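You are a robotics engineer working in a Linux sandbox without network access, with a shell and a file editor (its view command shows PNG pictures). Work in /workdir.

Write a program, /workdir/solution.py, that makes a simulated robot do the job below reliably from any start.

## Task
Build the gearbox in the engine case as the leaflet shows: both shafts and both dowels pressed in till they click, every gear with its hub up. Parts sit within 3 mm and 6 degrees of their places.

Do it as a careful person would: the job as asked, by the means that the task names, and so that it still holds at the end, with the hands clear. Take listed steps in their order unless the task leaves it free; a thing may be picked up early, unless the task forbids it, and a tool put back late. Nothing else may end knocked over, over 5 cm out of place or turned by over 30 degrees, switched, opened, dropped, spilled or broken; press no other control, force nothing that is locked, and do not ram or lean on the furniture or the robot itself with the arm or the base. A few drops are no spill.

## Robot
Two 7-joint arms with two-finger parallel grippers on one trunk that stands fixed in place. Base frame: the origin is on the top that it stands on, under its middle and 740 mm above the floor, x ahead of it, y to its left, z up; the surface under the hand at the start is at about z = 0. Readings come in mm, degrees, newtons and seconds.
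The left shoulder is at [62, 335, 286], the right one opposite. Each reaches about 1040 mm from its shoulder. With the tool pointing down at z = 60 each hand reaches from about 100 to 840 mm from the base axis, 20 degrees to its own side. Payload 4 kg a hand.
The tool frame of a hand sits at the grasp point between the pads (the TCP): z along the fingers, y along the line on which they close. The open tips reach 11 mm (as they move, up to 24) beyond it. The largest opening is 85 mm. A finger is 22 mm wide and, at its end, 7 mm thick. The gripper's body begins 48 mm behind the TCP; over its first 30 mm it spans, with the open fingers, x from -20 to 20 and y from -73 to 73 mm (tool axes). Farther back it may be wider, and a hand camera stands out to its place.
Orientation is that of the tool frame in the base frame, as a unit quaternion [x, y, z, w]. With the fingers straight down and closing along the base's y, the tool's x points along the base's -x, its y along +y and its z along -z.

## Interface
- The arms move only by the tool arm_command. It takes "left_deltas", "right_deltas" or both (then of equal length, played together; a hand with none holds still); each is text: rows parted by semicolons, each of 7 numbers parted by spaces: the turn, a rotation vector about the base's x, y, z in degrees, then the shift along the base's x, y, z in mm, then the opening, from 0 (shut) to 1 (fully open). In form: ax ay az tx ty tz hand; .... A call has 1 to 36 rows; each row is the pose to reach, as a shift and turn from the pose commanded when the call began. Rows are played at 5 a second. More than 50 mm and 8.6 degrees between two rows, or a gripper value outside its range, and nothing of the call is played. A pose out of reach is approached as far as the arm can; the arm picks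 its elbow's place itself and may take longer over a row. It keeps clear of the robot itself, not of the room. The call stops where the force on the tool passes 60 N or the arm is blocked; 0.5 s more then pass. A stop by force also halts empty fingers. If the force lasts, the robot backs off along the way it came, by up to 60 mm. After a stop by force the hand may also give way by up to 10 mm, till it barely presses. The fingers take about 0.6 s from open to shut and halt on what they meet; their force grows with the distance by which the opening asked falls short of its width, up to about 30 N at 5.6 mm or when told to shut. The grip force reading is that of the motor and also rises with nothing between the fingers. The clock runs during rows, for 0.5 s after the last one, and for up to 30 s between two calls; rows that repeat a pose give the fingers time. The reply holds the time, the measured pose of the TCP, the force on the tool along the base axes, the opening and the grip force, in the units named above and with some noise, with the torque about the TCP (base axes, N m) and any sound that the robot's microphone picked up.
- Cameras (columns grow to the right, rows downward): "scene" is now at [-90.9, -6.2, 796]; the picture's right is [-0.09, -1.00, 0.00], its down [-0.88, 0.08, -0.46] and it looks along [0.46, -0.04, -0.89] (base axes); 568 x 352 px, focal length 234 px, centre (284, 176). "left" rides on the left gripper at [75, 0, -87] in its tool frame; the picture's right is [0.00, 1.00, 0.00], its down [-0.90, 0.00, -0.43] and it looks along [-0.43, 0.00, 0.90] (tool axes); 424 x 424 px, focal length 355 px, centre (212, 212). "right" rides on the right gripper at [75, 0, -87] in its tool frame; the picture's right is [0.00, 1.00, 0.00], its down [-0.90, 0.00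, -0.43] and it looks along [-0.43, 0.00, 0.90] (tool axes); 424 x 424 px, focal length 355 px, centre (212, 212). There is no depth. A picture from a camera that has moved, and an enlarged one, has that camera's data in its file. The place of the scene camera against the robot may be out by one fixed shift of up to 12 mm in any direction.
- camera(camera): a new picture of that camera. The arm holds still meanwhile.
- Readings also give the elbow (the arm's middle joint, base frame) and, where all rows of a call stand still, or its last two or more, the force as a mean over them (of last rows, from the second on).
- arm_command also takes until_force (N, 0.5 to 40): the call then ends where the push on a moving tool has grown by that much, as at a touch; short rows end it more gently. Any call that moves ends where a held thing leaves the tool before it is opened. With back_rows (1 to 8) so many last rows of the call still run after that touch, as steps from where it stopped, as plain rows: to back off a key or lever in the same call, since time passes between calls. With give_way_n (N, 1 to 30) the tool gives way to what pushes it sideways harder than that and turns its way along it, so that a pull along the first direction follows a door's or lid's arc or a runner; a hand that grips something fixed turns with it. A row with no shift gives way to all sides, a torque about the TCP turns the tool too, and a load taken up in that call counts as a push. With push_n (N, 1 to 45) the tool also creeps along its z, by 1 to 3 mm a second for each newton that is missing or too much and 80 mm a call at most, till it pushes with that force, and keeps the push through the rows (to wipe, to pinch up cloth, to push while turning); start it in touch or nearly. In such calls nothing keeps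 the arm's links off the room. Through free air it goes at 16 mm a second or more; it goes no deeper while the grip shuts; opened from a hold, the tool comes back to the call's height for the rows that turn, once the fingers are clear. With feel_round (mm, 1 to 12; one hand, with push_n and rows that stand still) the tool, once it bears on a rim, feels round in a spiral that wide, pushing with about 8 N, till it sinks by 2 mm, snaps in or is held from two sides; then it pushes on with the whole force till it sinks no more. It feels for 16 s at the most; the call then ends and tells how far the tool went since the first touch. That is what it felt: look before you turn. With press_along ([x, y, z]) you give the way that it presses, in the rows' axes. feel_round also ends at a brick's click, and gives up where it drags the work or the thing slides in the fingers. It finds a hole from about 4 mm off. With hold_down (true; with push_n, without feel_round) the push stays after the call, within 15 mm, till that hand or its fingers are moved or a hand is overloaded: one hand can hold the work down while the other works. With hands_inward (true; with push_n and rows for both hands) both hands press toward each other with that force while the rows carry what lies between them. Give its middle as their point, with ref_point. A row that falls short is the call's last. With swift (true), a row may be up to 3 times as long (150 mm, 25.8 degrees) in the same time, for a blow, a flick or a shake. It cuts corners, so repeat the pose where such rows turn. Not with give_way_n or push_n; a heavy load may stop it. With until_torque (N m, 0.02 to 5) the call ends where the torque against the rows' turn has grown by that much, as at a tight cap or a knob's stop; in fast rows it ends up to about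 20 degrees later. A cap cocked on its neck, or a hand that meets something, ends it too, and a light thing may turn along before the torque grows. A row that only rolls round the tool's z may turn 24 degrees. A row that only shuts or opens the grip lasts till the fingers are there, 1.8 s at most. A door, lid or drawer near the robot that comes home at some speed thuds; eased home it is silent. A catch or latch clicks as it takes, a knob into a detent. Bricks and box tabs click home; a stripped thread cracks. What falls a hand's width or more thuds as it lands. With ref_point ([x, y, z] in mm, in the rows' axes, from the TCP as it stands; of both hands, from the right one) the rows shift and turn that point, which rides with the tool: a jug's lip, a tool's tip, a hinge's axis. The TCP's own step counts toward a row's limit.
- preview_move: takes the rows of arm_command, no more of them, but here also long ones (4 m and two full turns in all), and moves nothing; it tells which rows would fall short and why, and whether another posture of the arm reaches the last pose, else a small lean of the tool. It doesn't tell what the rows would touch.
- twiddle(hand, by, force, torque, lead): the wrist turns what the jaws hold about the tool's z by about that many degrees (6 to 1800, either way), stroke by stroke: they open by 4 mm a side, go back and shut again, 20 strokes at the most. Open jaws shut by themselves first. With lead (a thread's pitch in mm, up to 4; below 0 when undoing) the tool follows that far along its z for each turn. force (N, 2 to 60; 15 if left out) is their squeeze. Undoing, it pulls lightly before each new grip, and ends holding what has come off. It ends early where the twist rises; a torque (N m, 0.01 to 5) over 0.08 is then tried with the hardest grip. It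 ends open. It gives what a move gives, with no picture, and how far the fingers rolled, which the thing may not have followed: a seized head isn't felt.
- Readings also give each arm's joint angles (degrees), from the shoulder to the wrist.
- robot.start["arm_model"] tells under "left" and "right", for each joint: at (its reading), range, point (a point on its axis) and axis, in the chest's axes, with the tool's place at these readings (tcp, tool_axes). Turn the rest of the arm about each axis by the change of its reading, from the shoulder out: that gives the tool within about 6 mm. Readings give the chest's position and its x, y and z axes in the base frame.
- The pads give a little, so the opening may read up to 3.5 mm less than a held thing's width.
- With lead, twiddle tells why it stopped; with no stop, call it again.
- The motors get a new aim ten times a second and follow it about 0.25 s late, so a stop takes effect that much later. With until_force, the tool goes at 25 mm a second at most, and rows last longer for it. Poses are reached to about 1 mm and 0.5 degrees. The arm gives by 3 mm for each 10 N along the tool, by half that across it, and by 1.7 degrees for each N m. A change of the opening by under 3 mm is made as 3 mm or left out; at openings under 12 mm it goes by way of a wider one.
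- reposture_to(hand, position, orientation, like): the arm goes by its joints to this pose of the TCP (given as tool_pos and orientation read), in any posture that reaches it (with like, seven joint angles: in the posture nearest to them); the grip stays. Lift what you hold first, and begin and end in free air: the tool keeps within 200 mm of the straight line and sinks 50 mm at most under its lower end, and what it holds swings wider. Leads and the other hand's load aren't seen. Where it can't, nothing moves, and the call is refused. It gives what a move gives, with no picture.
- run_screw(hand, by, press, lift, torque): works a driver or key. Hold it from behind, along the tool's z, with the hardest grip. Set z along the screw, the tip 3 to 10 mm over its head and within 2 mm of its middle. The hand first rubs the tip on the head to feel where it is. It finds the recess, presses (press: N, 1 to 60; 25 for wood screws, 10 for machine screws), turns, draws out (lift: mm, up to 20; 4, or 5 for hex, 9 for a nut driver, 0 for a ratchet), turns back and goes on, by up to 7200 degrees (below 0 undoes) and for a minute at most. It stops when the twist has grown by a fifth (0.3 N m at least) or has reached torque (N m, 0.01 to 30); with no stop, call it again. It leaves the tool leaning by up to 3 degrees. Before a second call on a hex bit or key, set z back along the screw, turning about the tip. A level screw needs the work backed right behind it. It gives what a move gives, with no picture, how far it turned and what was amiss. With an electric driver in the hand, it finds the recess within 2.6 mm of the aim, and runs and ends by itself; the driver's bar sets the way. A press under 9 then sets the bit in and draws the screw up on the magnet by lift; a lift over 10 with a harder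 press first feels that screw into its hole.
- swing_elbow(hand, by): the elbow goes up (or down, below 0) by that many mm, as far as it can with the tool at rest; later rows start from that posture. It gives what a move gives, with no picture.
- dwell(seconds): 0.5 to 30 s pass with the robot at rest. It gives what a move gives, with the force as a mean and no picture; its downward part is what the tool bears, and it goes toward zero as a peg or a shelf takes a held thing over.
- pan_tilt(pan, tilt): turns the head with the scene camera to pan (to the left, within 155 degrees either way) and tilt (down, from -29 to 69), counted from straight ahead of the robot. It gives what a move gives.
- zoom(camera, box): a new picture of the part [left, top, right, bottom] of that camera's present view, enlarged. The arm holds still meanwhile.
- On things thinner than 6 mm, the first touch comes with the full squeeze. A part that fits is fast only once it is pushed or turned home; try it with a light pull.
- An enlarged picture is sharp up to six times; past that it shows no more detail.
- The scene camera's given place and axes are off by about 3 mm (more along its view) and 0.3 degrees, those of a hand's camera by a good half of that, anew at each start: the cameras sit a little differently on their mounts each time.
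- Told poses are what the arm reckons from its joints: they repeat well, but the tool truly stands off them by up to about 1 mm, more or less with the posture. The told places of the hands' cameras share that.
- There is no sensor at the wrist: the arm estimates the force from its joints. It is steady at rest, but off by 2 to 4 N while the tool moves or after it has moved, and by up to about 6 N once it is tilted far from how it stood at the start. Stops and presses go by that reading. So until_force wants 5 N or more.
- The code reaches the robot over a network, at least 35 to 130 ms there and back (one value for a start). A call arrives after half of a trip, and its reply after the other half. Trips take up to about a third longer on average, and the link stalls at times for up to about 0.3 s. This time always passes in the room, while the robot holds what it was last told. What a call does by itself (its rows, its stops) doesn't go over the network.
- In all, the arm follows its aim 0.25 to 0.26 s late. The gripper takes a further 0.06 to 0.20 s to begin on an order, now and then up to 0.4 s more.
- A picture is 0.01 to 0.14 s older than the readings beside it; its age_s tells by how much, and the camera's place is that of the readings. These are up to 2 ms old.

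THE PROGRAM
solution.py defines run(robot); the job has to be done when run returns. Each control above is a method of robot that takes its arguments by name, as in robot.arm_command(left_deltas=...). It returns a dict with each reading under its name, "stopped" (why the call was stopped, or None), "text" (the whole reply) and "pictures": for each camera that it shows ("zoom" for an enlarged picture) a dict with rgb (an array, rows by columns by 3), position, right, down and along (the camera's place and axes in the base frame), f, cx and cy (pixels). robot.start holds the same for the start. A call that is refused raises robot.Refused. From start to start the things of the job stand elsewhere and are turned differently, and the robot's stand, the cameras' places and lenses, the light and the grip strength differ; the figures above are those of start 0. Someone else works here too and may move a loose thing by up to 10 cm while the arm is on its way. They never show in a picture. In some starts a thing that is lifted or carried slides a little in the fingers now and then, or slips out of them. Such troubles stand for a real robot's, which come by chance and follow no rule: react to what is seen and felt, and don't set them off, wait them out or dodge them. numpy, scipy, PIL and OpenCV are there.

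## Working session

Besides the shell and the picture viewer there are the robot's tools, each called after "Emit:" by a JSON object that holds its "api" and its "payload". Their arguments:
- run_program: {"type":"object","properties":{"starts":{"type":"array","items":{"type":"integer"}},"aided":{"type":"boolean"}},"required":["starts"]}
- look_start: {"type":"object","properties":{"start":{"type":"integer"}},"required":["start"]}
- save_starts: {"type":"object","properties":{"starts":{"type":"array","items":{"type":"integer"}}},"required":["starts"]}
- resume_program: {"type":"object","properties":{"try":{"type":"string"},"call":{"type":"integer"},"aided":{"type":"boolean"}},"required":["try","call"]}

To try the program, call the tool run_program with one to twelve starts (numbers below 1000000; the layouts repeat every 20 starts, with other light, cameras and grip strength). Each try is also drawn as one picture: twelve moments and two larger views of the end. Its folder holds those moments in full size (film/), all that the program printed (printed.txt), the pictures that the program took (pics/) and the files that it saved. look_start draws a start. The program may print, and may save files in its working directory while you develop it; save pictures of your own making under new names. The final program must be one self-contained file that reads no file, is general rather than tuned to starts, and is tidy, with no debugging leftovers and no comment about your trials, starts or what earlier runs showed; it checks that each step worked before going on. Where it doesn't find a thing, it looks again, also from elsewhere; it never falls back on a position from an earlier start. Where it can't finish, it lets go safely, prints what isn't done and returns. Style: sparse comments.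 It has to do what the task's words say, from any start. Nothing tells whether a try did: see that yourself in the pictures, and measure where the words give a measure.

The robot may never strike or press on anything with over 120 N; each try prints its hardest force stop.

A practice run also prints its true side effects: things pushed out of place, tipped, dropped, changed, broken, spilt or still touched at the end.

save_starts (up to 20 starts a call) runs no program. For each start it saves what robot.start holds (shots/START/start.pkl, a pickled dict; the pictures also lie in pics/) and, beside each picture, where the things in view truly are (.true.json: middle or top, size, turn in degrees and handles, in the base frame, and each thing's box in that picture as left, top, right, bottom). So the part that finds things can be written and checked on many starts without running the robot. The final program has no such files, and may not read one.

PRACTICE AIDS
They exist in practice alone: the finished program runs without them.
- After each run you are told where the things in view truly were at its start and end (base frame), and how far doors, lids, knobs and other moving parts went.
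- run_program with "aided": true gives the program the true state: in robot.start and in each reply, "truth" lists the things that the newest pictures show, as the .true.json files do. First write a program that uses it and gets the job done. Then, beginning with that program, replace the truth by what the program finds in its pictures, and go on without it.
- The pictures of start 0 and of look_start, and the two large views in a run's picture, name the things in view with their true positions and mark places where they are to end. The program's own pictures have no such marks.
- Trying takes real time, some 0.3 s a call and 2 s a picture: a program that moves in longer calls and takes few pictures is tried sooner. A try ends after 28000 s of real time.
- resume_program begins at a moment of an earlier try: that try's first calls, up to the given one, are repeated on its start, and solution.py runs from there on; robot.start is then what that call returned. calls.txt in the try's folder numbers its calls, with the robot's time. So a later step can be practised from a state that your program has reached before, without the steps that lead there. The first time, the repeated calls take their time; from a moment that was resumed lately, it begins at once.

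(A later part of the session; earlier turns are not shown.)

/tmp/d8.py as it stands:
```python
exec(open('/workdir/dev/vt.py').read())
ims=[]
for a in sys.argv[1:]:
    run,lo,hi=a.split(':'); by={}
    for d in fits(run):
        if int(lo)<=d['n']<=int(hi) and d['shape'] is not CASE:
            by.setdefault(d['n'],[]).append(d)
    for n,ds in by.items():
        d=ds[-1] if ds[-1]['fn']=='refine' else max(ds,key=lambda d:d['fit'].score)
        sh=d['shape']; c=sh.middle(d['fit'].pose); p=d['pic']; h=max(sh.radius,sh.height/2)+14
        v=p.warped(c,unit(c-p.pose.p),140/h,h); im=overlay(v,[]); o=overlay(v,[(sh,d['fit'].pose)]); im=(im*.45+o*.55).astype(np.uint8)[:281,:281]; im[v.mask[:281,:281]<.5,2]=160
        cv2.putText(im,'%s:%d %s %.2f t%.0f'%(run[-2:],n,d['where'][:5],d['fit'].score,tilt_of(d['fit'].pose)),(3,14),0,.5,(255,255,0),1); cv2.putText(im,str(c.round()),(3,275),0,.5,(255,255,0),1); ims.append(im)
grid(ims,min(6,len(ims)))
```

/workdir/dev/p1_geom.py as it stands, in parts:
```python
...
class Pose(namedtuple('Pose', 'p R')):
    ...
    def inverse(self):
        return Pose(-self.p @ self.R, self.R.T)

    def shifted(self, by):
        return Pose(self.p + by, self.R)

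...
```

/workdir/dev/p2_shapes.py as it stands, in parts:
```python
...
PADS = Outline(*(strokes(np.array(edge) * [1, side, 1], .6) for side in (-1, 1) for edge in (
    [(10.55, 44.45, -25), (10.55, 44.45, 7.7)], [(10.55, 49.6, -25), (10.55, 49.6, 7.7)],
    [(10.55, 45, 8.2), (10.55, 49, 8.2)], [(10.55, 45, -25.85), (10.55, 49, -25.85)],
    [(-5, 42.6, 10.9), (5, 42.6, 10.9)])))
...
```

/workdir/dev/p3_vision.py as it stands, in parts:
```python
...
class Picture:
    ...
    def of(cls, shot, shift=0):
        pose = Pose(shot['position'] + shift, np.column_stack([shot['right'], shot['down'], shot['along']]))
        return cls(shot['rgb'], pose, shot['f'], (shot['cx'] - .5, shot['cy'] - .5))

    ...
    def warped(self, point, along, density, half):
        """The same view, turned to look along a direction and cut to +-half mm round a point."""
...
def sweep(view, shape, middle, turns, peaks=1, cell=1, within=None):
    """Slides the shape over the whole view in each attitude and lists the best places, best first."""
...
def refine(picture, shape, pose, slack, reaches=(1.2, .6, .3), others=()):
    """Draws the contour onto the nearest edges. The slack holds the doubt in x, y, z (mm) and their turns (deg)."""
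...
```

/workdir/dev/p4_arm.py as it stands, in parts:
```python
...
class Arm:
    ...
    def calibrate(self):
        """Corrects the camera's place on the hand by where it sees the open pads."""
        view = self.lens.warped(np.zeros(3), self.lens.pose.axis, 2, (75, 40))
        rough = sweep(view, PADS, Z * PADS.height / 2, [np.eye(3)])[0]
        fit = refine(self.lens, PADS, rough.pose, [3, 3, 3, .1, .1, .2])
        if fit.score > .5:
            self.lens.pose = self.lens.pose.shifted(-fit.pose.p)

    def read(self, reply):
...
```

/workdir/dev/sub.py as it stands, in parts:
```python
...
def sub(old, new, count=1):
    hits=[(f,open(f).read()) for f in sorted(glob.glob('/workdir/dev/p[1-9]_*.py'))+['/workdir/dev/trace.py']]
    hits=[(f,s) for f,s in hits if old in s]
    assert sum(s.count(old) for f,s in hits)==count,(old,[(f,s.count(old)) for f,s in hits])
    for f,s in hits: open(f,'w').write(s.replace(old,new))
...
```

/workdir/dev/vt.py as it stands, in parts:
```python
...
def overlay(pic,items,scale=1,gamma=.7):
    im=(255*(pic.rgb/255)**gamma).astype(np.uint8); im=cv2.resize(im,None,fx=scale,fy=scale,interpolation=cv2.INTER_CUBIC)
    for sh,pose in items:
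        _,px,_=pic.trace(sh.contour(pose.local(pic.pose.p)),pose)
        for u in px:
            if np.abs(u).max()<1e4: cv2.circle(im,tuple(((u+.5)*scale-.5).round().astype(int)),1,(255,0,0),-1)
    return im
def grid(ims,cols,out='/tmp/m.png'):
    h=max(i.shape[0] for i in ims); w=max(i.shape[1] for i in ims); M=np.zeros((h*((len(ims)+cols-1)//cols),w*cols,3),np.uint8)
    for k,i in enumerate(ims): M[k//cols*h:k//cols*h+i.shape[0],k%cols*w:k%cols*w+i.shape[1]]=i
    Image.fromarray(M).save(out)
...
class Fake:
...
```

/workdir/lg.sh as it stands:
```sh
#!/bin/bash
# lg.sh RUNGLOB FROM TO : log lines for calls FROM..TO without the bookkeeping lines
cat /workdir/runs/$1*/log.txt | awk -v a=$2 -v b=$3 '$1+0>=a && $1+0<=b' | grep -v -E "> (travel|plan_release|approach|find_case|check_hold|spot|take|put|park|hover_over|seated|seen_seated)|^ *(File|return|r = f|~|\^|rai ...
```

```bash
cd /workdir && ./lg.sh 032_start102 60 130 220 | head -110
```

```text
 60 110.4 . arm r [325.8 -4. 201. ] az90 t0.3 F [-0.3 0.8 -3.5] w 28.8 
 60 110.4 > press_home silver countershaft
 60 110.4 > advance largest silver gear
 61 114.5 . rep r [237.4 308.4 77.5] az165 t0.3 F [-0.8 -2.4 -1.6] w 28.8 
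 62 116.0 . arm r [237.4 308.5 77.7] az165 t0.3 F [-1.2 -2.7 -1.4] w 85.2 
 62 116.0 > examine largest silver gear
 63 116.0 ~ find 0.86 [237.2 307.9 20.2] moved [-0.3 -0.5 -0.1] tilt 0.3
 63 116.0 ~ refine 0.86 [237.3 307.8 20. ] moved [-0. -0. 0.] tilt 0.0
 63 116.0 = True TRUE [237.0, 308.0, 20.0] t0 err [ 0.3 -0.2 0. ] t0
 64 119.4 . arm r [237.2 308. 77.4] az165 t0.3 F [-1.8 -1.6 -0.8] w 75.1 
 64 119.4 = grasp 6.2 right [237.3 307.8 31.6] w 61 open 75
 65 120.5 . arm r [237.2 307.8 51.9] az165 t0.3 F [-0.7 -0.3 -1.8] w 75.1 
 66 120.5 ~ polish 0.88 [237.7 307.8 20. ] moved [0.4 0. 0. ] tilt 0.0
 67 122.1 . arm r {'uf': 8} [237.6 307.9 31.9] az165 t0.3 F [-2.5 0.5 -0.6] w 75.1 
 68 123.8 . arm r [237.5 307.7 31.7] az165 t0.3 F [-2.8 0.1 -0.6] w 60.5 
 69 125.5 . arm r [237.4 307.4 71.3] az165 t0.2 F [-2.4 -1.5 -3.1] w 60.5 
 69 125.5 = fit 2.7 [325.7 -3.8 86.4] open 72
 70 126.8 . arm r [237.2 307.6 119.5] az165 t0.2 F [ 1.1 -1.7 -5.1] w 60.5 
 71 130.2 . rep r [325.4 -4.1 165.2] az90 t0.2 F [-0.4 1.4 -4.5] w 60.5 
 72 131.1 . arm r [325.3 -4. 164.4] az90 t0.3 F [-0.8 0.9 -4.3] w 60.5 
 73 131.1 ~ refine 0.76 [326.3 38.4 26.7] moved [ 0.4 0.7 -0.3] tilt 0.0
 74 131.1 ~ polish 0.64 [-0.1 0. 12.1] moved [0. 0. 0.4] tilt 179.8
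 74 131.1 = True TRUE [325.0, -4.0, 153.0] t0 err [ 0.3 -0.2 -0.5] t0
 74 131.1 = fit 2.7 [326.2 -3.2 86.1] open 72
 74 131.1 > slide_on largest silver gear
 75 132.3 . arm r [325.9 -3.1 156.2] az90 t0.3 F [-0.1 -0.3 -3.8] w 60.5 
 76 136.4 . arm r {'uf': 8} [325.7 -3.5 85.9] az90 t0.3 F [-1.9 1.7 -3.6] w 60.5 
 77 137.6 . arm r [326. -3.4 85.9] az90 t0.3 F [-1.7 1.5 -2. ] w 73.2 
 78 139.1 . arm r [326.5 -3. 164.7] az90 t0.3 F [ 0.2 -1.4 -2.7] w 73.2 
 79 139.1 ~ polish 0.82 [325.7 -3.2 44.3] moved [-0.5 0.1 0.6] tilt 0.6
 79 139.1 = True TRUE [325.0, -3.0, 44.0] t0 err [ 1.2 -0.3 -0.3] None
 79 139.1 > advance large silver gear
 80 143.2 . rep r [ 361.5 -351. 248.1] az35 t0.3 F [-0.4 0.2 -2.2] w 73.2 
 81 146.2 . rep r [ 150.2 -475.1 279.8] az-20 t0.1 F [ 1.9 -0.7 -1.4] w 73.2 
 82 147.1 . arm r [ 150.3 -475.2 279.9] az-20 t0.0 F [ 2. -0.8 -1.4] w 73.2 
 83 150.3 . rep l [245.3 471.4 193.7] az68 t10.8 F [-0.2 -1.9 1.7] w 85.2 
 84 153.5 . rep l [296.7 435.9 87. ] az119 t17.8 F [-0.3 -0.7 2.5] w 85.2 
 85 154.4 . arm l [296.8 436. 87.3] az119 t17.7 F [-0.4 -0.8 2.7] w 85.2 
 85 154.4 > examine large silver gear
 86 154.4 ~ find 0.90 [292.6 431. 20.2] moved [-4.1 5.1 4.7] tilt 17.2
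 86 154.4 = True TRUE [296.0, 426.0, 15.0] t18 err [-3.4 5. 5.2] t17
 87 157.5 . arm l [292.1 441.5 91.6] az120 t17.2 F [ 1. -2.2 0.8] w 66.5 
 87 157.5 = grasp 7.2 left [292.5 435.1 33.2] w 52 open 66
 88 158.8 . arm l [291.8 440.8 52.7] az120 t17.3 F [-0.7 -2.3 0.5] w 66.5 
 89 158.8 ~ polish 0.90 [292.3 431.1 20.2] moved [-0.3 0.1 -0. ] tilt 17.2
 90 160.7 . arm l {'uf': 8} [292.5 434.8 33.8] az120 t17.3 F [ 1.3 -1.4 1. ] w 66.5 
 91 162.5 . arm l [292.1 435.6 38.5] az120 t17.0 F [-1.6 -1.5 17.5] w 37.7 
 91 162.5 TROUBLE the large silver gear is not between the fingers
 91 162.5 > recover large silver gear
 92 164.1 . arm l [291.9 435.7 38.4] az120 t16.9 F [-0.5 -1.6 1.2] w 48.0 
 92 164.1 > survey 
 93 165.3 . arm l [291.7 435. 80. ] az120 t17.4 F [ 1.5 -1.5 0.3] w 48.0 
 94 168.5 . rep l [246.3 468.6 189.3] az68 t11.7 F [ 0.3 -1.3 0.1] w 48.0 
 95 171.6 . rep l [150.4 474.9 280.1] az20 t0.3 F [ 1.8 -1.8 -0.4] w 48.0 
 96 172.6 . arm l [150.5 474.9 279.9] az20 t0.2 F [ 1.8 -1.9 -0.3] w 48.0 
103 173.6 large silver gear (array([292.3, 431.1, 20.2]), 17)
103 173.6 small black gear (array([475.1, 149.7, 20. ]), 0)
103 173.6 small silver gear (array([456.9, 34.7, 20.2]), 1)
103 173.6 middle black gear (array([ 195.3, -277.9, 8. ]), 0)
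103 173.6 smallest silver gear (array([197.3, 181.4, 8.2]), 0)
103 173.6 large black gear (array([179.7, -61.6, 8.1]), 0)
103 173.6 bronze bush (array([ 475.2, -248.4, 18.1]), 3)
103 173.6 first dowel (array([408.5, 203.1, 17.2]), 89)
103 173.6 second dowel (array([290.1, 199.6, 17.1]), 90)
103 173.6 case [325.5 38.5 14. ] scene [ 1.2 -0.4 -0.5] lens [array([ 76.9, -2.3, -85.3]), array([ 76.5, 2.6, -90.2])]
103 173.6 > advance large silver gear
104 180.1 . rep l [291.9 440.9 93.5] az47 t17.1 F [ 1.7 -2.5 4. ] w 48.0 
105 181.4 . arm l [291.8 441. 93.6] az47 t17.1 F [ 1.7 -2.5 3.8] w 85.2 
105 181.4 > examine large silver gear
106 181.4 ~ find 0.90 [300.4 434.6 18.8] moved [ 8.1 3.5 -1.4] tilt 16.6
106 181.4 = True TRUE [299.0, 428.0, 15.0] t17 err [1.4 6.6 3.8] t17
107 184.2 . arm l [300.3 443.7 91.6] az48 t16.7 F [-0.7 -1. 1.6] w 66.0 
107 184.2 = grasp 7.5 left [300.4 438.5 31.8] w 52 open 66
108 185.6 . arm l [300.3 444.1 51.2] az48 t16.7 F [ 2.3 -2. 1.7] w 66.0 
109 185.6 ~ polish 0.86 [300.1 434.2 18.8] moved [-0.3 -0.3 0. ] tilt 16.6
110 187.4 . arm l {'uf': 8} [299.7 437.9 31.4] az48 t16.7 F [1.3 0.6 2.4] w 66.0 
111 189.1 . arm l [299.9 438. 31.7] az48 t16.7 F [1.6 0.5 2.6] w 50.9 
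112 190.8 . arm l [299.9 438.1 72.1] az48 t16.7 F [-0.1 -2. 0.1] w 50.9 
112 190.8 = fit 2.0 [325.4 -3.1 86.4] open 63
113 192.7 . arm l [299.5 438.3 170.2] az48 t16.7 F [ 1.8 -2.3 -0.3] w 50.9 
114 195.5 . rep l [393.6 261.7 168.5] az1 t8.6 F [ 0.3 -0.8 -1. ] w 50.9 
115 198.2 . rep l [325.3 -3. 170.2] az-45 t0.1 F [ 1.5 -0.5 0.1] w 50.9 
116 199.2 . arm l [325.3 -3.3 166.2] az-45 t0.1 F [ 0.3 -1.8 -1.1] w 50.9 
117 199.2 ~ refine 0.35 [326. 38.6 26.9] moved [ 0.5 0.1 -0.1] tilt 0.0
118 199.2 ~ refine 0.32 [329.7 37.2 27. ] moved [0.7 0.3 0. ] tilt 0.0
118 199.2 ~ refine 0.59 [329.6 36.9 27.7] moved [-0.1 -0.3 0.6] tilt 0.0
119 199.2 ~ polish 0.25 [-0.8 0.4 15.3] moved [-0.9 0.4 1.9] tilt 179.1
119 199.2 ~ polish 0.30 [-0.9 -0.5 17.2] moved [-0.2 -0.1 0.1] tilt 174.4
119 199.2 = False TRUE [322.0, -1.0, 148.0] t1 err [ 3.4 -2.4 4.8] t0
119 199.2 = stand 0.5 [350.5 320. 33.4] open 63
120 201.6 . arm l [325.2 -3.1 170.3] az-45 t0.1 F [ 0. -1.5 -2.6] w 50.9 
121 204.8 . rep l [350.9 320.3 160.3] az-45 t0.2 F [-0.3 -0.5 -1.6] w 50.9 
122 206.4 . arm l [350.1 320.2 68.3] az-45 t0.2 F [-0.9 -0.7 0.1] w 50.9 
123 206.4 ~ polish 0.25 [-0.7 0.4 15.3] moved [-0.9 0.4 1.9] tilt 179.3
123 206.4 ~ polish 0.34 [-1.4 -0.7 18. ] moved [-0.5 -0.1 0.6] tilt 173.6
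123 206.4 = False TRUE [347.0, 322.0, 49.0] t1 err [ 3.2 -1.9 5.9] t0
123 206.4 = stand 0.5 [350.5 320. 33.4] open 63
124 209.0 . arm l {'uf': 8} [350.5 320. 41.3] az-45 t0.3 F [ 0.3 -0.7 0.4] w 50.9 
125 210.5 . arm l {'uf': 6} [350.6 320.1 39. ] az-45 t0.2 F [0.3 0.9 0.2] w 50.9 ['row 5 : FORCE']
126 211.7 . arm l [350.5 320.1 38.9] az-45 t0.2 F [0.2 1.4 1.5] w 63.1 
127 212.8 . arm l [350.5 320. 68.6] az-45 t0.2 F [ 0.4 -2.9 0.4] w 63.1 
127 212.8 > advance large silver gear
128 214.8 . arm l [350.5 320. 85.3] az-45 t0.2 F [-0.9 -0.8 0.5] w 85.2 
128 214.8 > examine large silver gear
129 214.8 ~ find 0.89 [352.9 321.1 25.9] moved [2.2 1.1 0.3] tilt 0.2
129 214.8 ~ refine 0.89 [352.9 321.1 25.9] moved [-0. 0. -0.] tilt 0.0
129 214.8 = True TRUE [347.0, 322.0, 20.0] t0 err [ 5.9 -0.9 5.9] t0
130 218.1 . arm l [353.1 321.2 85.6] az-45 t0.2 F [-1.4 -1. 1.2] w 66.0 
130 218.1 = grasp 5.7 left [352.9 321.1 39.5] w 52 open 66
```

```bash
cd /workdir && for s in 100 101 102 103 104 105 106 107 108 109; do grep -m1 "lens" runs/032_start$s/log.txt | sed -E 's/ +/ /g'; grep -E "= True TRUE" runs/032_start$s/log.txt | grep -oE "err \[[^]]*\]" | head -12 | tr '\n' ' ' | sed -E 's/ +/ /g; s/err//g'; echo; done
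```

```text
 24 40.8 case [323.3 -64. 14. ] scene [-2.7 -4. 2.1] lens [array([ 74.3, -0.5, -86.3]), array([ 74.3, -0.5, -89. ])]
 [-3. 0.5 -0. ]  [-3. -1.1 0. ]  [-2.3 0.7 -0. ]  [-2.5 -0.5 -0. ]  [-2.1 -2.3 0.4]  [-2.7 -0.4 0.4]  [-3.2 -1.8 -0.5]  [-2.6 -1.3 -0. ]  [-2.5 -1.2 -0.7]  [-2.2 -2.2 0.1]  [-3. 0.5 -0. ]  [-2.6 -1.3 -0.1] 
 24 39.2 case [325.9 -62. 14. ] scene [-0.4 5.4 -3.2] lens [array([ 75.3, 0.6, -84.7]), array([ 75.4, -0.8, -88.3])]
 [ 0.5 -0.4 -0. ]  [ 0.8 0.4 -0.2]  [ 0.1 -0.1 0. ]  [-0.2 -0.1 -0.6]  [0.8 0.2 0. ]  [ 0.2 0.5 -0.5]  [ 0.8 0.1 -0.2]  [-0.5 -0.5 0. ]  [ 0. -0.6 -0.6]  [ 0.3 0.1 -1. ]  [-0.3 0.4 -0. ]  [ 0.3 0.1 -0.4] 
 24 45.7 case [325.5 38.5 14. ] scene [ 1.2 -0.4 -0.5] lens [array([ 76.9, -2.3, -85.3]), array([ 76.5, 2.6, -90.2])]
 [ 0.4 0. -0. ]  [-0.2 -0.3 0.2]  [ 0.5 -0. 0. ]  [ 0.4 0.2 -0.5]  [ 0.3 -0.2 0. ]  [ 0.3 -0.2 -0.5]  [ 1.2 -0.3 -0.3]  [-3.4 5. 5.2]  [1.4 6.6 3.8]  [ 5.9 -0.9 5.9]  [5.9 1.6 5.8]  [ 4.8 -2.4 6.3] 
 23 43.9 case [275.4 -61. 14. ] scene [ 1.1 -1.9 -7.1] lens [array([ 73.2, -0.2, -85.3]), array([ 76.1, 0. , -86.8])]
 [0.9 0.4 0. ]  [-0.4 1.1 -0.4]  [0.7 0.6 0. ]  [ 0.3 1.3 -0.5]  [-0.4 0.3 -0. ]  [ 0.7 0.4 -0.1]  [ 0.9 0.5 -0.8]  [-0.6 0.1 0.3]  [-0.3 0.9 -0.4]  [ 0.2 0.6 -0.9]  [-0.4 0.5 -0. ]  [ 0.1 0.9 -0.2] 
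 24 41.6 case [325.7 -61.8 14. ] scene [-0.2 -3.5 -5.6] lens [array([ 74.5, -1. , -84.6]), array([ 73.2, -2. , -85. ])]
 [0.4 0. 0. ]  [ 0.2 0.5 -0. ]  [ 0.5 -0.3 0. ]  [ 0.5 0.2 -0.8]  [ 0.8 0.2 -0. ]  [ 0.8 -0.3 -0.2]  [ 1.3 -0.1 -0.4]  [-0.1 0.2 0. ]  [ 0.1 -0. 0.3]  [-0.6 -0.5 0.3]  [0.1 0.2 0. ]  [-0.3 -0.3 -0.1] 
 24 41.8 case [276.1 -9.5 14. ] scene [-3.4 -3.6 -2.5] lens [array([ 74.7, -0.4, -87.3]), array([ 76.6, -0.6, -90.2])]
 [ 1.4 -0. 0. ]  [1. 0. 0.]  [1.5 0.1 0. ]  [ 1.4 -0.5 -0.8]  [0.9 0. 0.4]  [ 0.8 0.2 -0.2]  [ 1.1 -0.4 -0.6]  [-0.7 -0.1 0. ]  [-0.5 0.2 -0.2]  [-0.5 -0.7 -0.6]  [-0.6 0.4 -0. ]  [-0.9 0.5 0.3] 
 27 51.7 case [274. 42.1 14. ] scene [-1.2 8.4 -7.2] lens [array([ 76.3, 0.2, -88.7]), array([ 74.8, 2.3, -88.8])]
 [2.8 1.7 0. ]  [-1.1 0.9 -0.6]  [0.1 3.5 1.5]  [-0.1 2. 1.5]  [ 5.8 4. 14. ]  [ 3. 2. -1.4]  [ 1.2 -1.5 0.3]  [-0.2 -2.9 0. ]  [ 4.7 -1.4 5.2]  [4.5 0.7 5. ]  [3.4 2.8 5.2] 
 24 56.6 case [ 274.9 -113.4 14. ] scene [-2.9 -3. -7.2] lens [array([ 75.1, -0. , -88.5]), array([ 75.6, -1.7, -88.9])]
 [-0.5 -0.5 -0. ]  [-0.3 -0.7 0.7]  [-0.6 -0.2 0. ]  [0.6 0.3 0.3]  [ 0.3 0.1 -0. ]  [-0.1 0.1 0.5]  [0.8 0.8 0.4]  [ 0.5 0. -0. ]  [0.1 0.1 0.1]  [ 1.3 -0.8 -0.3]  [ 0.6 -0.3 -0. ]  [ 0.5 -0. 0.1] 
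 24 43.7 case [276. 38.7 14. ] scene [ 2. -1.7 -7.4] lens [array([ 76.8, 1.2, -88.4]), array([ 74.9, -1.2, -86.7])]
 [ 0.4 -0.2 0. ]  [-0.2 -0.4 0. ]  [ 0.5 -0. 0. ]  [-0.2 -0.6 -0.8]  [0.3 0.2 0. ]  [ 0.7 -0.9 -0.1]  [ 1.3 0.3 -0. ]  [0.5 0.8 0. ]  [ 0.9 -0.6 0.2]  [ 2. -0.8 -0.2]  [1.5 0.4 0. ]  [ 0.4 -0.5 -0.1] 
 23 39.6 case [325.9 -62.1 14. ] scene [ 3.8 2.3 -4.7] lens [array([ 73.2, 0.9, -87.1]), array([ 73.9, 1.4, -89.1])]
 [ 0.4 -0.2 -0. ]  [-0.3 -0.1 -0.1]  [0.1 0.2 0. ]  [-0.1 -0.2 -0.3]  [-0.4 0.1 0.2]  [-0. 0.2 0. ]  [ 1. -0.3 -0.3]  [-0. 0.1 0. ]  [ 0.1 0.5 -0. ]  [ 0.9 0. -0.3]  [ 0.6 0.2 -0. ]  [ 0.1 0.8 -0.2] 
```

Emit:
{"api": "save_starts", "payload": {"starts": [100,101,102,103,104,105,106,107,108,109]}}

```text
shots/100: start.pkl, pics/000_scene.true.json, pics/000_right.true.json, pics/000_left.true.json
shots/101: start.pkl, pics/000_scene.true.json, pics/000_right.true.json, pics/000_left.true.json
shots/102: start.pkl, pics/000_scene.true.json, pics/000_right.true.json, pics/000_left.true.json
shots/103: start.pkl, pics/000_scene.true.json, pics/000_right.true.json, pics/000_left.true.json
shots/104: start.pkl, pics/000_scene.true.json, pics/000_right.true.json, pics/000_left.true.json
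shots/105: start.pkl, pics/000_scene.true.json, pics/000_right.true.json, pics/000_left.true.json
shots/106: start.pkl, pics/000_scene.true.json, pics/000_right.true.json, pics/000_left.true.json
shots/107: start.pkl, pics/000_scene.true.json, pics/000_right.true.json, pics/000_left.true.json
shots/108: start.pkl, pics/000_scene.true.json, pics/000_right.true.json, pics/000_left.true.json
shots/109: start.pkl, pics/000_scene.true.json, pics/000_right.true.json, pics/000_left.true.json
```

```bash
cd /workdir && cat > /tmp/c1.py <<'E'
exec(open('/workdir/dev/vt.py').read())
ims=[]
for n in map(int,sys.argv[1:]):
    r=Fake(n)
    for side in ('left','right'):
        a=Arm.__new__(Arm); a.side=side; a.load=None; a.clicked=False; a.read(r.start)
        lens=Picture.of(r.start['pictures'][side]); lens.pose=a.pose.inverse()@lens.pose
        view = lens.warped(np.zeros(3), lens.pose.axis, 2, (75, 40))
        rough = sweep(view, PADS, Z * PADS.height / 2, [np.eye(3)])[0]
        fit = refine(lens, PADS, rough.pose, [3, 3, 3, .1, .1, .2])
        alt=[refine(lens, PADS, rough.pose.shifted(d*lens.pose.axis), [3, 3, 3, .1, .1, .2]) for d in (-6,-4,-2,2,4,6)]
        print(n,side,'f %.1f'%lens.f,lens.pose.p,'w',a.width,'rough',rough.pose.p,'fit %.2f'%fit.score,fit.pose.p, '|',[('%.2f'%f.score, round(f.pose.p@lens.pose.axis,1)) for f in alt])
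        ims.append(overlay(lens,[(PADS,fit.pose)],2)[300:])
grid(ims[:6],2)
E
python3 /tmp/c1.py 102 106 100 101 103 104 105 107 108 109
```

```text
102 left f 354.9 [ 75.03   0.28 -86.65] w 85.2 rough [-2.36  3.13 -1.12] fit 0.66 [-1.88  2.6  -1.32] | [('0.66', np.float64(-0.5)), ('0.66', np.float64(-0.5)), ('0.66', np.float64(-0.4)), ('0.66', np.float64(-0.3)), ('0.66', np.float64(-0.3)), ('0.66', np.float64(-0.2))]
102 right f 354.9 [ 75.    0.5 -87.6] w 85.2 rough [-1.88 -2.61 -0.9 ] fit 0.90 [-1.5  -2.1   2.58] | [('0.66', np.float64(-1.6)), ('0.89', np.float64(2.7)), ('0.90', np.float64(2.9)), ('0.90', np.float64(3.0)), ('0.90', np.float64(3.0)), ('0.90', np.float64(3.0))]
106 left f 354.9 [ 74.73   0.75 -86.15] w 85.1 rough [-1.89  0.53 -0.9 ] fit 0.96 [-1.59  0.56  2.57] | [('0.63', np.float64(-2.4)), ('0.71', np.float64(0.4)), ('0.95', np.float64(2.8)), ('0.96', np.float64(3.0)), ('0.96', np.float64(3.0)), ('0.96', np.float64(3.0))]
106 right f 354.9 [ 74.8   0.5 -87.9] w 85.1 rough [-0.   -2.09 -0.  ] fit 0.66 [-0.05 -1.76  0.89] | [('0.65', np.float64(0.1)), ('0.66', np.float64(0.6)), ('0.66', np.float64(0.7)), ('0.66', np.float64(1.0)), ('0.66', np.float64(1.0)), ('0.66', np.float64(1.1))]
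100 left f 354.9 [ 75.07   0.55 -86.65] w 85.3 rough [0.47 1.04 0.22] fit 0.94 [ 0.74  1.07 -0.33] | [('0.94', np.float64(-0.7)), ('0.94', np.float64(-0.6)), ('0.94', np.float64(-0.6)), ('0.94', np.float64(-0.6)), ('0.94', np.float64(-0.6)), ('0.94', np.float64(-0.6))]
100 right f 354.9 [ 75.52   0.58 -87.76] w 85.3 rough [1.41 1.04 0.67] fit 0.91 [1.19 1.05 1.23] | [('0.90', np.float64(0.6)), ('0.90', np.float64(0.6)), ('0.90', np.float64(0.6)), ('0.91', np.float64(0.6)), ('0.91', np.float64(0.6)), ('0.91', np.float64(0.6))]
101 left f 354.9 [ 74.5   0.3 -86.6] w 85.3 rough [-1.41 -0.52 -0.67] fit 0.91 [-0.78 -0.27 -1.85] | [('0.91', np.float64(-1.4)), ('0.91', np.float64(-1.4)), ('0.91', np.float64(-1.4)), ('0.91', np.float64(-1.3)), ('0.91', np.float64(-1.3)), ('0.91', np.float64(-1.3))]
101 right f 354.9 [ 74.7    0.53 -87.6 ] w 85.3 rough [-0.47  1.57 -0.22] fit 0.94 [-0.67  1.33  0.74] | [('0.94', np.float64(0.9)), ('0.94', np.float64(0.9)), ('0.94', np.float64(0.9)), ('0.94', np.float64(1.0)), ('0.94', np.float64(1.0)), ('0.94', np.float64(1.0))]
103 left f 354.9 [ 75.37  -0.6  -86.35] w 85.2 rough [ 1.88 -0.52  0.9 ] fit 0.94 [ 2.17 -0.44 -1.09] | [('0.95', np.float64(-2.0)), ('0.95', np.float64(-2.0)), ('0.94', np.float64(-1.9)), ('0.94', np.float64(-1.9)), ('0.94', np.float64(-1.9)), ('0.94', np.float64(-1.9))]
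103 right f 354.9 [ 75.3   -0.32 -87.7 ] w 85.2 rough [-1.41 -0.52 -0.68] fit 0.94 [-0.83 -0.36 -0.86] | [('0.94', np.float64(-0.5)), ('0.94', np.float64(-0.4)), ('0.94', np.float64(-0.4)), ('0.94', np.float64(-0.4)), ('0.94', np.float64(-0.4)), ('0.94', np.float64(-0.4))]
104 left f 354.9 [ 75.33   0.7  -86.45] w 85.1 rough [0.47 2.09 0.22] fit 0.91 [ 0.78  1.66 -1.8 ] | [('0.91', np.float64(-2.0)), ('0.91', np.float64(-2.0)), ('0.91', np.float64(-2.0)), ('0.91', np.float64(-1.9)), ('0.91', np.float64(-1.9)), ('0.91', np.float64(-1.9))]
104 right f 354.9 [ 75.8   0.3 -87.9] w 85.1 rough [2.83 2.61 1.35] fit 0.96 [ 2.64  2.28 -2.85] | [('0.96', np.float64(-3.8)), ('0.96', np.float64(-3.7)), ('0.96', np.float64(-3.7)), ('0.96', np.float64(-3.7)), ('0.64', np.float64(0.1)), ('0.62', np.float64(1.4))]
105 left f 354.9 [ 75.2    0.45 -86.6 ] w 85.2 rough [0.47 1.04 0.22] fit 0.91 [0.52 0.86 0.73] | [('0.91', np.float64(0.4)), ('0.91', np.float64(0.4)), ('0.91', np.float64(0.4)), ('0.91', np.float64(0.5)), ('0.91', np.float64(0.5)), ('0.91', np.float64(0.5))]
105 right f 354.9 [ 75.3    0.45 -87.8 ] w 85.2 rough [-1.41  1.04 -0.68] fit 0.95 [-1.26  1.05  2.44] | [('0.91', np.float64(2.0)), ('0.95', np.float64(2.7)), ('0.95', np.float64(2.7)), ('0.95', np.float64(2.8)), ('0.95', np.float64(2.8)), ('0.95', np.float64(2.8))]
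107 left f 354.9 [ 75.5  -0.6 -86.4] w 85.0 rough [ 0.47 -0.52  0.22] fit 0.92 [ 0.41 -0.59  2.15] | [('0.92', np.float64(1.7)), ('0.92', np.float64(1.7)), ('0.92', np.float64(1.7)), ('0.92', np.float64(1.8)), ('0.92', np.float64(1.8)), ('0.92', np.float64(1.8))]
107 right f 354.9 [ 75.27  -0.85 -87.75] w 85.0 rough [0.   1.04 0.  ] fit 0.95 [-0.3   0.85  1.12] | [('0.95', np.float64(1.1)), ('0.95', np.float64(1.1)), ('0.95', np.float64(1.1)), ('0.95', np.float64(1.2)), ('0.95', np.float64(1.2)), ('0.95', np.float64(1.2))]
108 left f 354.9 [ 74.8   -0.78 -86.1 ] w 85.3 rough [-2.36 -2.61 -1.13] fit 0.93 [-1.96 -1.98  2.29] | [('0.40', np.float64(-4.2)), ('0.69', np.float64(0.0)), ('0.90', np.float64(2.3)), ('0.93', np.float64(2.9)), ('0.93', np.float64(2.9)), ('0.93', np.float64(3.0))]
108 right f 354.9 [ 74.4  -0.3 -87.7] w 85.3 rough [-0.94  1.04 -0.45] fit 0.95 [-0.48  0.93 -0.96] | [('0.95', np.float64(-0.7)), ('0.95', np.float64(-0.7)), ('0.95', np.float64(-0.7)), ('0.95', np.float64(-0.6)), ('0.95', np.float64(-0.6)), ('0.95', np.float64(-0.6))]
109 left f 354.9 [ 74.83   0.4  -86.25] w 85.2 rough [ 1.89 -0.52  0.9 ] fit 0.91 [ 1.63 -0.5   0.89] | [('0.92', np.float64(0.1)), ('0.92', np.float64(0.1)), ('0.91', np.float64(0.1)), ('0.91', np.float64(0.1)), ('0.91', np.float64(0.1)), ('0.91', np.float64(0.2))]
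109 right f 354.9 [ 74.9   0.6 -87.5] w 85.2 rough [ 1.41 -1.04  0.68] fit 0.94 [ 0.96 -0.8   1.63] | [('0.94', np.float64(0.7)), ('0.94', np.float64(1.0)), ('0.94', np.float64(1.0)), ('0.94', np.float64(1.1)), ('0.95', np.float64(1.1)), ('0.95', np.float64(1.1))]
```

View /tmp/m.png

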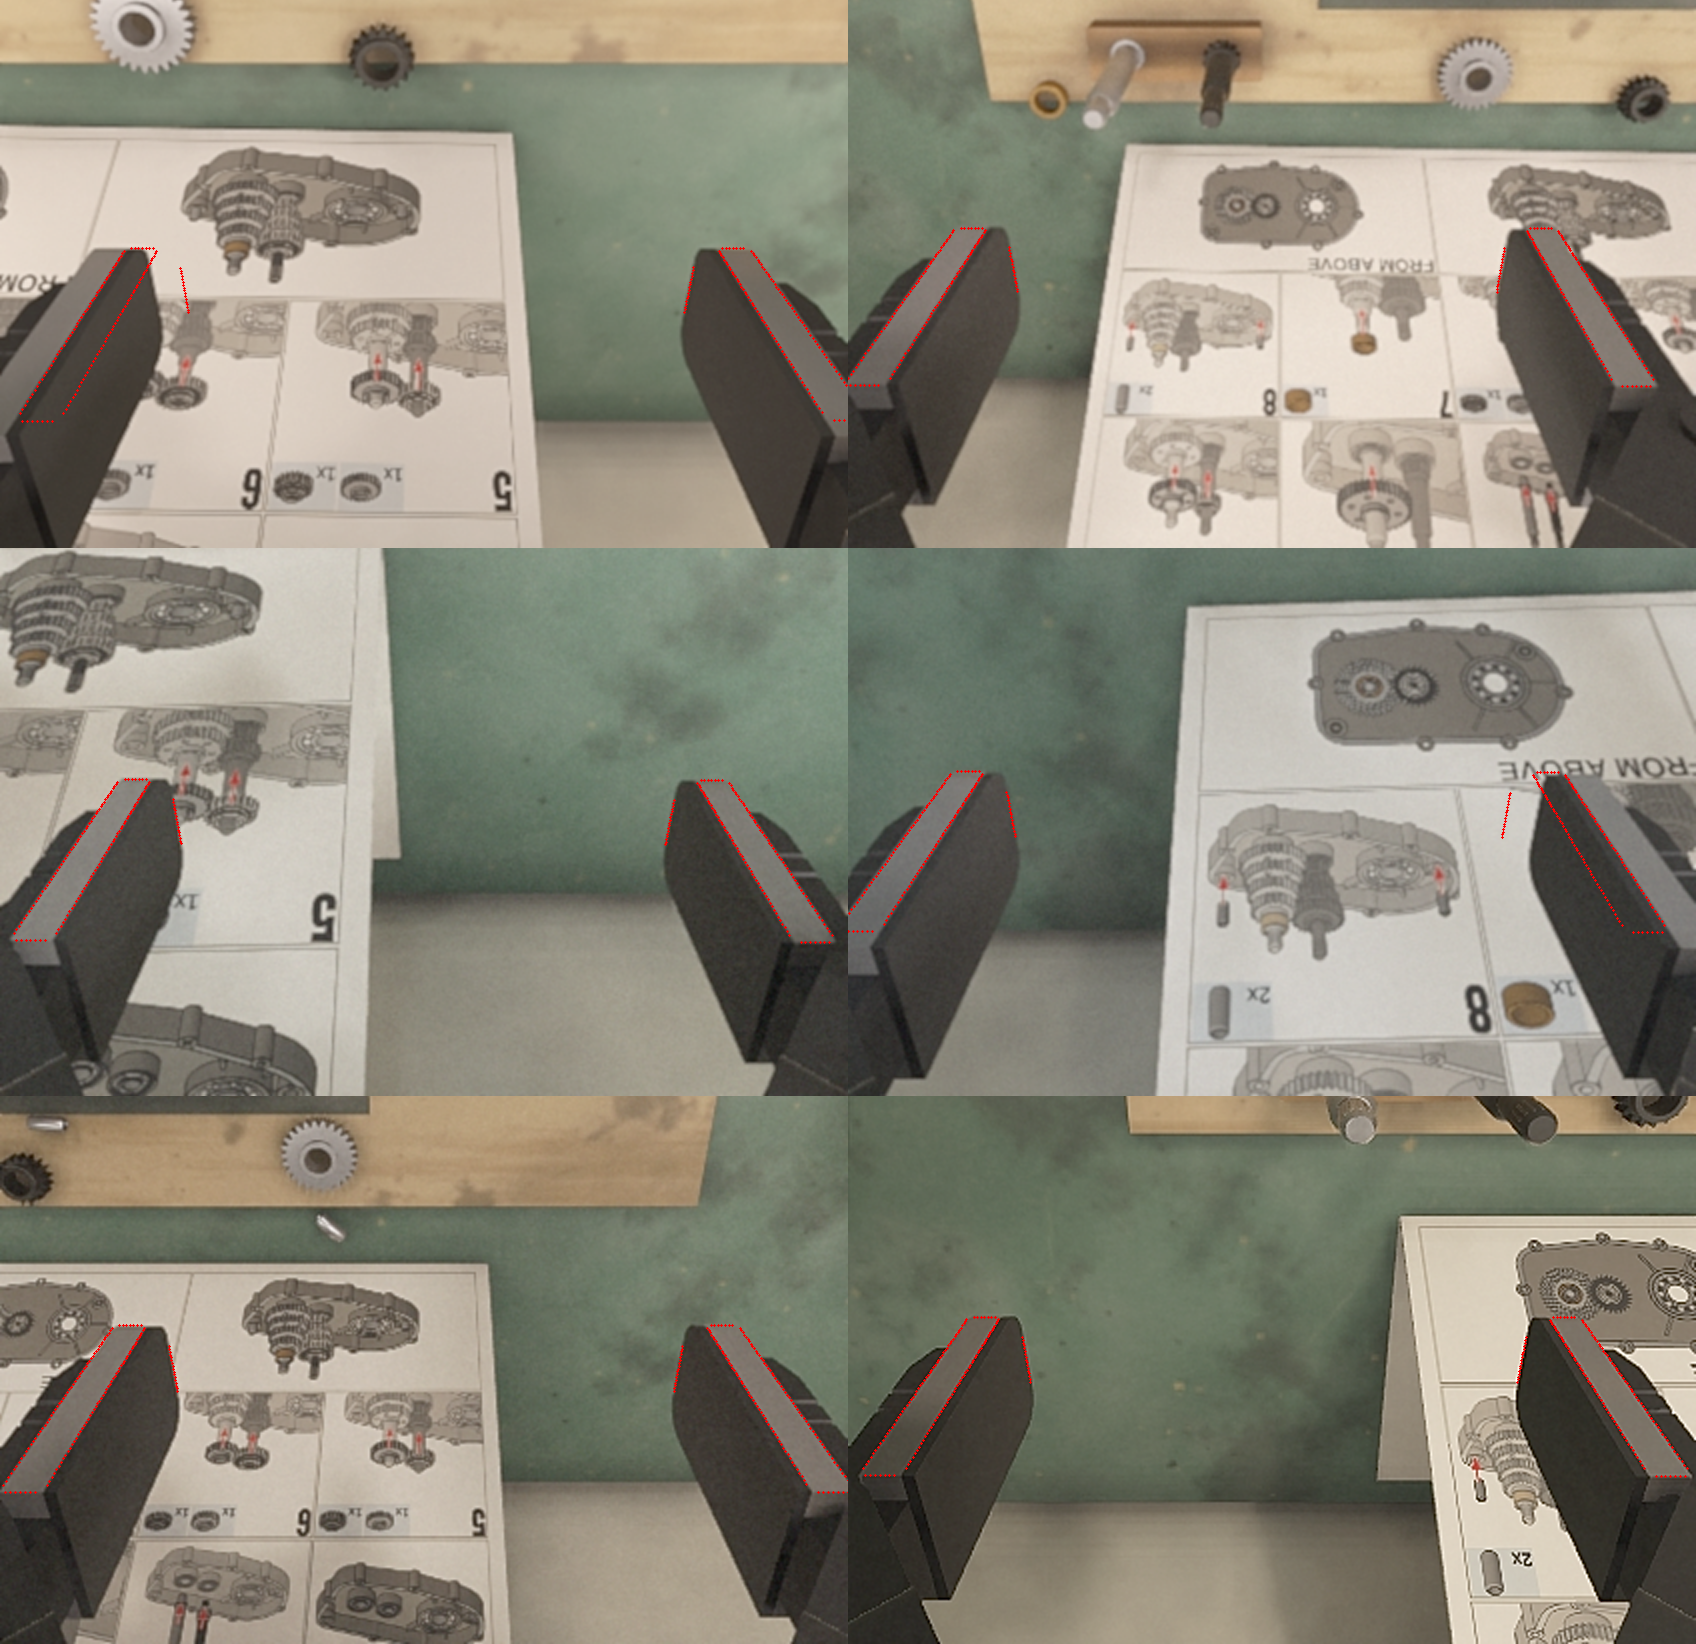

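```bash
cd /workdir && cat dev/sub.py && python3 - <<'E'
exec(open('dev/sub.py').read())
sub('''        rough = sweep(view, PADS, Z * PADS.height / 2, [np.eye(3)])[0]
        fit = refine(self.lens, PADS, rough.pose, [3, 3, 3, .1, .1, .2])
        if fit.score > .5:
            self.lens.pose = self.lens.pose.shifted(-fit.pose.p)
''','''        rough = [sweep(view, PADS, Z * PADS.height / 2 + depth * view.pose.axis, [np.eye(3)])[0] for depth in range(-12, 13, 2)]
        fit = max((refine(self.lens, PADS, guess.pose, [3, 3, 3, .1, .1, .2]) for guess in rough), key=score_of)
        if fit.score > .7:
            self.lens.pose = self.lens.pose.shifted(-fit.pose.p)
''')
E
cat > /tmp/c2.py <<'E'
exec(open('/workdir/dev/vt.py').read())
import os
for n in sorted(map(int,os.listdir('/workdir/shots'))) if len(sys.argv)<2 else map(int,sys.argv[1:]):
    r=Fake(n); out=[]
    for side in ('left','right'):
        a=Arm.__new__(Arm); a.side=side; a.load=None; a.clicked=False; a.read(r.start)
        lens=Picture.of(r.start['pictures'][side]); lens.pose=a.pose.inverse()@lens.pose
        view = lens.warped(np.zeros(3), lens.pose.axis, 2, (75, 40)); t=time.time()
        rough = [sweep(view, PADS, Z * PADS.height / 2 + depth * view.pose.axis, [np.eye(3)])[0] for depth in range(-12, 13, 2)]
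        fit = max((refine(lens, PADS, guess.pose, [3, 3, 3, .1, .1, .2]) for guess in rough), key=score_of)
        out.append('%.2f %s'%(fit.score,(fit.pose.p@lens.pose.R).round(1)))
    print(n,*out,'%.1fs'%(time.time()-t))
E
python3 /tmp/c2.py
```

```text
import glob
def sub(old, new, count=1):
    hits=[(f,open(f).read()) for f in sorted(glob.glob('/workdir/dev/p[1-9]_*.py'))+['/workdir/dev/trace.py']]
    hits=[(f,s) for f,s in hits if old in s]
    assert sum(s.count(old) for f,s in hits)==count,(old,[(f,s.count(old)) for f,s in hits])
    for f,s in hits: open(f,'w').write(s.replace(old,new))
def between(a, b, new):
    hits=[(f,open(f).read()) for f in sorted(glob.glob('/workdir/dev/p[1-9]_*.py'))]
    hits=[(f,s) for f,s in hits if a in s]; assert len(hits)==1 and hits[0][1].count(a)==1,(a,[f for f,s in hits])
    f,s=hits[0]; i=s.index(a); j=s.index(b,i+1) if b else len(s); open(f,'w').write(s[:i]+new+s[j:])Traceback (most recent call last):
  File "/tmp/c2.py", line 9, in <module>
    rough = [sweep(view, PADS, Z * PADS.height / 2 + depth * view.pose.axis, [np.eye(3)])[0] for depth in range(-12, 13, 2)]
             ~~~~~~~~~~~~~~~~~~~~~~~~~~~~~~~~~~~~~~~~~~~~~~~~~~~~~~~~~~~~~~~~~~~~~~~~~~~~^^^
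IndexError: list index out of range
```

```bash
cd /workdir && python3 - <<'E'
exec(open('dev/sub.py').read())
sub('''        view = self.lens.warped(np.zeros(3), self.lens.pose.axis, 2, (75, 40))
        rough = [sweep(view, PADS, Z * PADS.height / 2 + depth * view.pose.axis, [np.eye(3)])[0] for depth in range(-12, 13, 2)]
''','''        view = self.lens.warped(np.zeros(3), self.lens.pose.axis, 2, (90, 45))
        rough = [fit for depth in range(-12, 13, 2)
                 for fit in sweep(view, PADS, Z * PADS.height / 2 + depth * view.pose.axis, [np.eye(3)])]
''')
E
sed -i 's/(75, 40)/(90, 45)/' /tmp/c2.py; python3 /tmp/c2.py
```

```text
0 0.94 [-0.4  0.2 -1.7] 0.95 [1.2 1.4 2.4] 0.2s
1 0.91 [-0.5 -3.3  3.7] 0.95 [1.3 2.8 0.4] 0.2s
2 0.95 [-2.1 -1.9  3. ] 0.93 [-1.1  2.3 -1.6] 0.2s
3 0.92 [ 0.3 -1.7  2.2] 0.96 [ 0.1 -0.5  1.4] 0.2s
4 0.89 [-1.1 -0.4 -2.7] 0.96 [0.4 1.8 0.3] 0.2s
5 0.89 [ 1.5 -1.1 -3.2] 0.93 [ 0.5 -0.1  1.3] 0.2s
6 0.95 [0.6 2.3 1.6] 0.92 [-0.8  0.3  0.5] 0.2s
7 0.88 [ 0.5  0.5 -3.4] 0.95 [ 0.6 -2.6 -2.2] 0.2s
8 0.96 [-1.4  1.4  3.4] 0.97 [ 0.5 -1.  -0.5] 0.2s
9 0.96 [ 0.6 -0.   2.3] 0.93 [ 1.9  1.3 -1.9] 0.2s
10 0.91 [0.2 1.3 2.2] 0.94 [ 0.1 -0.4  3.1] 0.2s
11 0.93 [ 0.1 -0.2 -3.5] 0.93 [-3.4  1.5 -1.2] 0.2s
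12 0.93 [-1.6  0.3 -0.1] 0.95 [2.1 1.3 0.4] 0.2s
13 0.93 [-2.1 -0.7  2.2] 0.94 [-0.4  1.4 -1.8] 0.2s
14 0.92 [1.3 0.2 2.3] 0.94 [-1.   0.4  3.4] 0.2s
15 0.93 [0.2 0.  2.4] 0.95 [-2.   1.8 -0.8] 0.2s
16 0.96 [-1.4 -0.6  0.3] 0.94 [-0.9 -1.5  2.4] 0.2s
17 0.93 [-1.5 -2.2  1. ] 0.96 [ 0.2  0.7 -1.2] 0.2s
18 0.93 [-2.4 -2.7 -0.3] 0.93 [-0.8  0.8  0.6] 0.2s
19 0.92 [-1.6  1.6 -0.5] 0.96 [ 1.5 -0.9 -1. ] 0.2s
100 0.94 [ 1.1 -0.5 -0.6] 0.91 [ 1.1 -1.6  0.6] 0.2s
101 0.91 [-0.3  1.5 -1.4] 0.94 [1.3 0.3 0.9] 0.2s
102 0.95 [ 0.   1.2 -6.6] 0.90 [-2.1  0.2  3. ] 0.2s
103 0.95 [-0.4 -1.5 -2. ] 0.94 [-0.4  1.1 -0.4] 0.2s
104 0.91 [ 1.7  0.1 -2. ] 0.96 [ 2.3 -1.1 -3.8] 0.2s
105 0.91 [ 0.9 -0.8  0.4] 0.95 [1.  0.1 2.8] 0.2s
106 0.96 [0.6 0.3 3. ] 0.91 [ 0.9 -1.  -6. ] 0.2s
107 0.92 [-0.6 -1.3  1.8] 0.96 [ 0.9 -0.1  0.9] 0.2s
108 0.93 [-2.   0.8  3. ] 0.95 [ 0.9  0.9 -0.8] 0.2s
109 0.92 [-0.5 -1.8  0. ] 0.94 [-0.8 -1.6  1.1] 0.2s
```

```bash
cd /workdir && ./lg.sh 032_start103 296 340 200; python3 /tmp/d8.py 032_start103:296:365
```

```text
296 513.4 . arm l [240.7 47.4 100. ] az165 t0.2 F [ 0.1 1. -1.5] w 0.0 
296 513.4 > advance second dowel
297 517.5 . rep l [328.6 336.2 205.4] az-88 t1.2 F [ 0. -0.6 0.2] w 0.0 
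298 520.7 . rep l [150.1 474.8 280.1] az20 t0.1 F [-1.5 -0.1 -0.1] w 0.0 
299 521.8 . arm l [150.3 474.8 280.1] az20 t0.0 F [-1.7 0. -0.4] w 0.0 
300 525.4 . rep r [ 260. -319.8 199.9] az-0 t0.2 F [2.1 0.3 0.4] w 49.5 
301 529.4 . rep r [ 397. -147.1 237.2] az90 t0.3 F [ 1.6 -1.1 -2.1] w 49.5 
302 533.3 . rep r [378.9 110.3 226.9] az180 t0.1 F [ 1.4 0.3 -1.3] w 49.5 
303 534.5 . arm r [379. 110.2 226.9] az180 t0.0 F [ 1.4 0.4 -1.3] w 43.5 
303 534.5 > examine second dowel
304 534.5 ~ find 0.81 [364.2 109.8 17.2] moved [ 0.4 -0.2 -0. ] tilt 89.4
304 534.5 ~ refine 0.82 [364.2 109.8 17. ] moved [-0. 0. 0.] tilt 90.0
304 534.5 = True TRUE [364.0, 109.0, 17.0] t90 err [0.2 0.8 0. ] t90
305 538.7 . rep r [385.6 69.2 137.6] az168 t30.6 F [ 2.7 0.5 -1.4] w 43.5 
306 541.6 . rep r [334.5 109.8 81.6] az180 t45.0 F [ 2.3 -2.4 -1.3] w 43.5 
307 543.2 . arm r [334.5 109.7 81.5] az180 t44.9 F [ 2.4 -2.5 -1.3] w 23.7 
307 543.2 = grasp 10.8 right [348.5 109.7 39.4] w 10 open 24
308 544.4 . arm r [334.7 109.6 53.3] az180 t45.0 F [ 1.3 -0.5 -1. ] w 23.7 
309 544.4 ~ polish 0.87 [359.5 108.8 17. ] moved [-4.7 -1. -0. ] tilt 90.0
310 546.1 . arm r {'uf': 8} [344.5 109. 39.3] az180 t45.0 F [-1.2 -1.7 -0.3] w 23.7 
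311 547.5 . arm r [344. 108.9 39.3] az180 t45.0 F [ 0. -2.4 -2.7] w 0.0 
311 547.5 TROUBLE the second dowel is not between the fingers
311 547.5 > recover second dowel
312 548.7 . arm r [344. 108.9 39.3] az180 t45.0 F [ 0. -2.3 -2.6] w 9.9 
312 548.7 > survey 
313 549.9 . arm r [344. 108.6 70.3] az180 t44.9 F [ 2.5 0.5 -1.3] w 9.9 
314 552.8 . rep r [ 478.8 -271. 185.3] az109 t38.1 F [ 1.8 -1. -0.1] w 9.9 
315 555.6 . rep r [ 298.2 -495.7 245.7] az40 t21.8 F [ 2.2 -0.9 -0.2] w 9.9 
316 558.4 . rep r [ 149.4 -474.2 280.1] az-20 t0.2 F [ 1. -0.9 -1.1] w 9.9 
317 559.3 . arm r [ 149.6 -474.4 280. ] az-20 t0.3 F [ 1. -0.8 -1. ] w 9.9 
324 560.4 second dowel (array([375.7, 110.4, 17.2]), 89)
324 560.4 case [275.5 -61. 14. ] scene [ 1.1 -1.9 -7.1] lens [array([ 73.2, -0.2, -85.3]), array([ 76.1, 0. , -86.8])]
324 560.4 > advance second dowel
325 566.8 . rep r [ 260.1 -319.7 199.6] az0 t0.2 F [ 1.4 0.7 -3. ] w 9.9 
326 570.8 . rep r [ 402.4 -148.1 238.9] az90 t0.3 F [ 2.8 0.1 -2. ] w 9.9 
327 574.8 . rep r [390.1 110.3 226.8] az180 t0.3 F [ 1.3 0.8 -2.5] w 9.9 
328 576.2 . arm r [390.2 110.2 226.8] az180 t0.3 F [ 1.4 0.7 -2.5] w 44.1 
328 576.2 > examine second dowel
329 576.2 ~ find 0.78 [375.5 109.7 18.1] moved [-0.2 -0.6 0.9] tilt 90.3
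329 576.2 ~ refine 0.79 [375.7 109.7 17. ] moved [-0. -0. 0.] tilt 90.0
329 576.2 = True TRUE [376.0, 109.0, 17.0] t90 err [-0.3 0.7 0. ] t90
330 580.4 . rep r [400. 67.3 138. ] az168 t30.9 F [ 2.2 -0.8 -2.2] w 44.1 
331 583.4 . rep r [345.6 109.6 81.7] az181 t44.9 F [ 1.5 -0.3 -0.6] w 44.1 
332 584.6 . arm r [345.6 109.6 81.7] az181 t44.9 F [ 1.5 -0.3 -0.7] w 24.0 
332 584.6 = grasp 8.9 right [360. 109.6 38.1] w 10 open 24
333 585.8 . arm r [345.7 109.4 52.3] az181 t44.9 F [ 2.8 -2.7 -1. ] w 24.0 
334 585.8 ~ polish 0.87 [371.5 109.1 17. ] moved [-4.2 -0.7 -0. ] tilt 90.0
335 587.5 . arm r {'uf': 8} [356. 108.3 38.6] az181 t44.9 F [ 2. -1.3 -2.1] w 24.0 
336 588.9 . arm r [356. 109.1 38.1] az181 t44.9 F [ 1.3 0.2 -2.8] w 0.0 
336 588.9 TROUBLE the second dowel is not between the fingers
336 588.9 > recover second dowel
337 590.2 . arm r [356. 109.1 38.1] az180 t44.9 F [ 1.2 0.2 -2.9] w 9.9 
337 590.2 > survey 
338 591.5 . arm r [355.8 108.8 70.5] az181 t44.8 F [ 1.1 -1.1 -2.4] w 9.9 
339 595.3 . rep r [ 409.3 -426.4 221.9] az74 t31.3 F [ 3.2 -0.8 0.1] w 9.9 
340 599.1 . rep r [ 150.1 -475.3 280.1] az-20 t0.2 F [ 2.4 -0.2 0.4] w 9.9 
```

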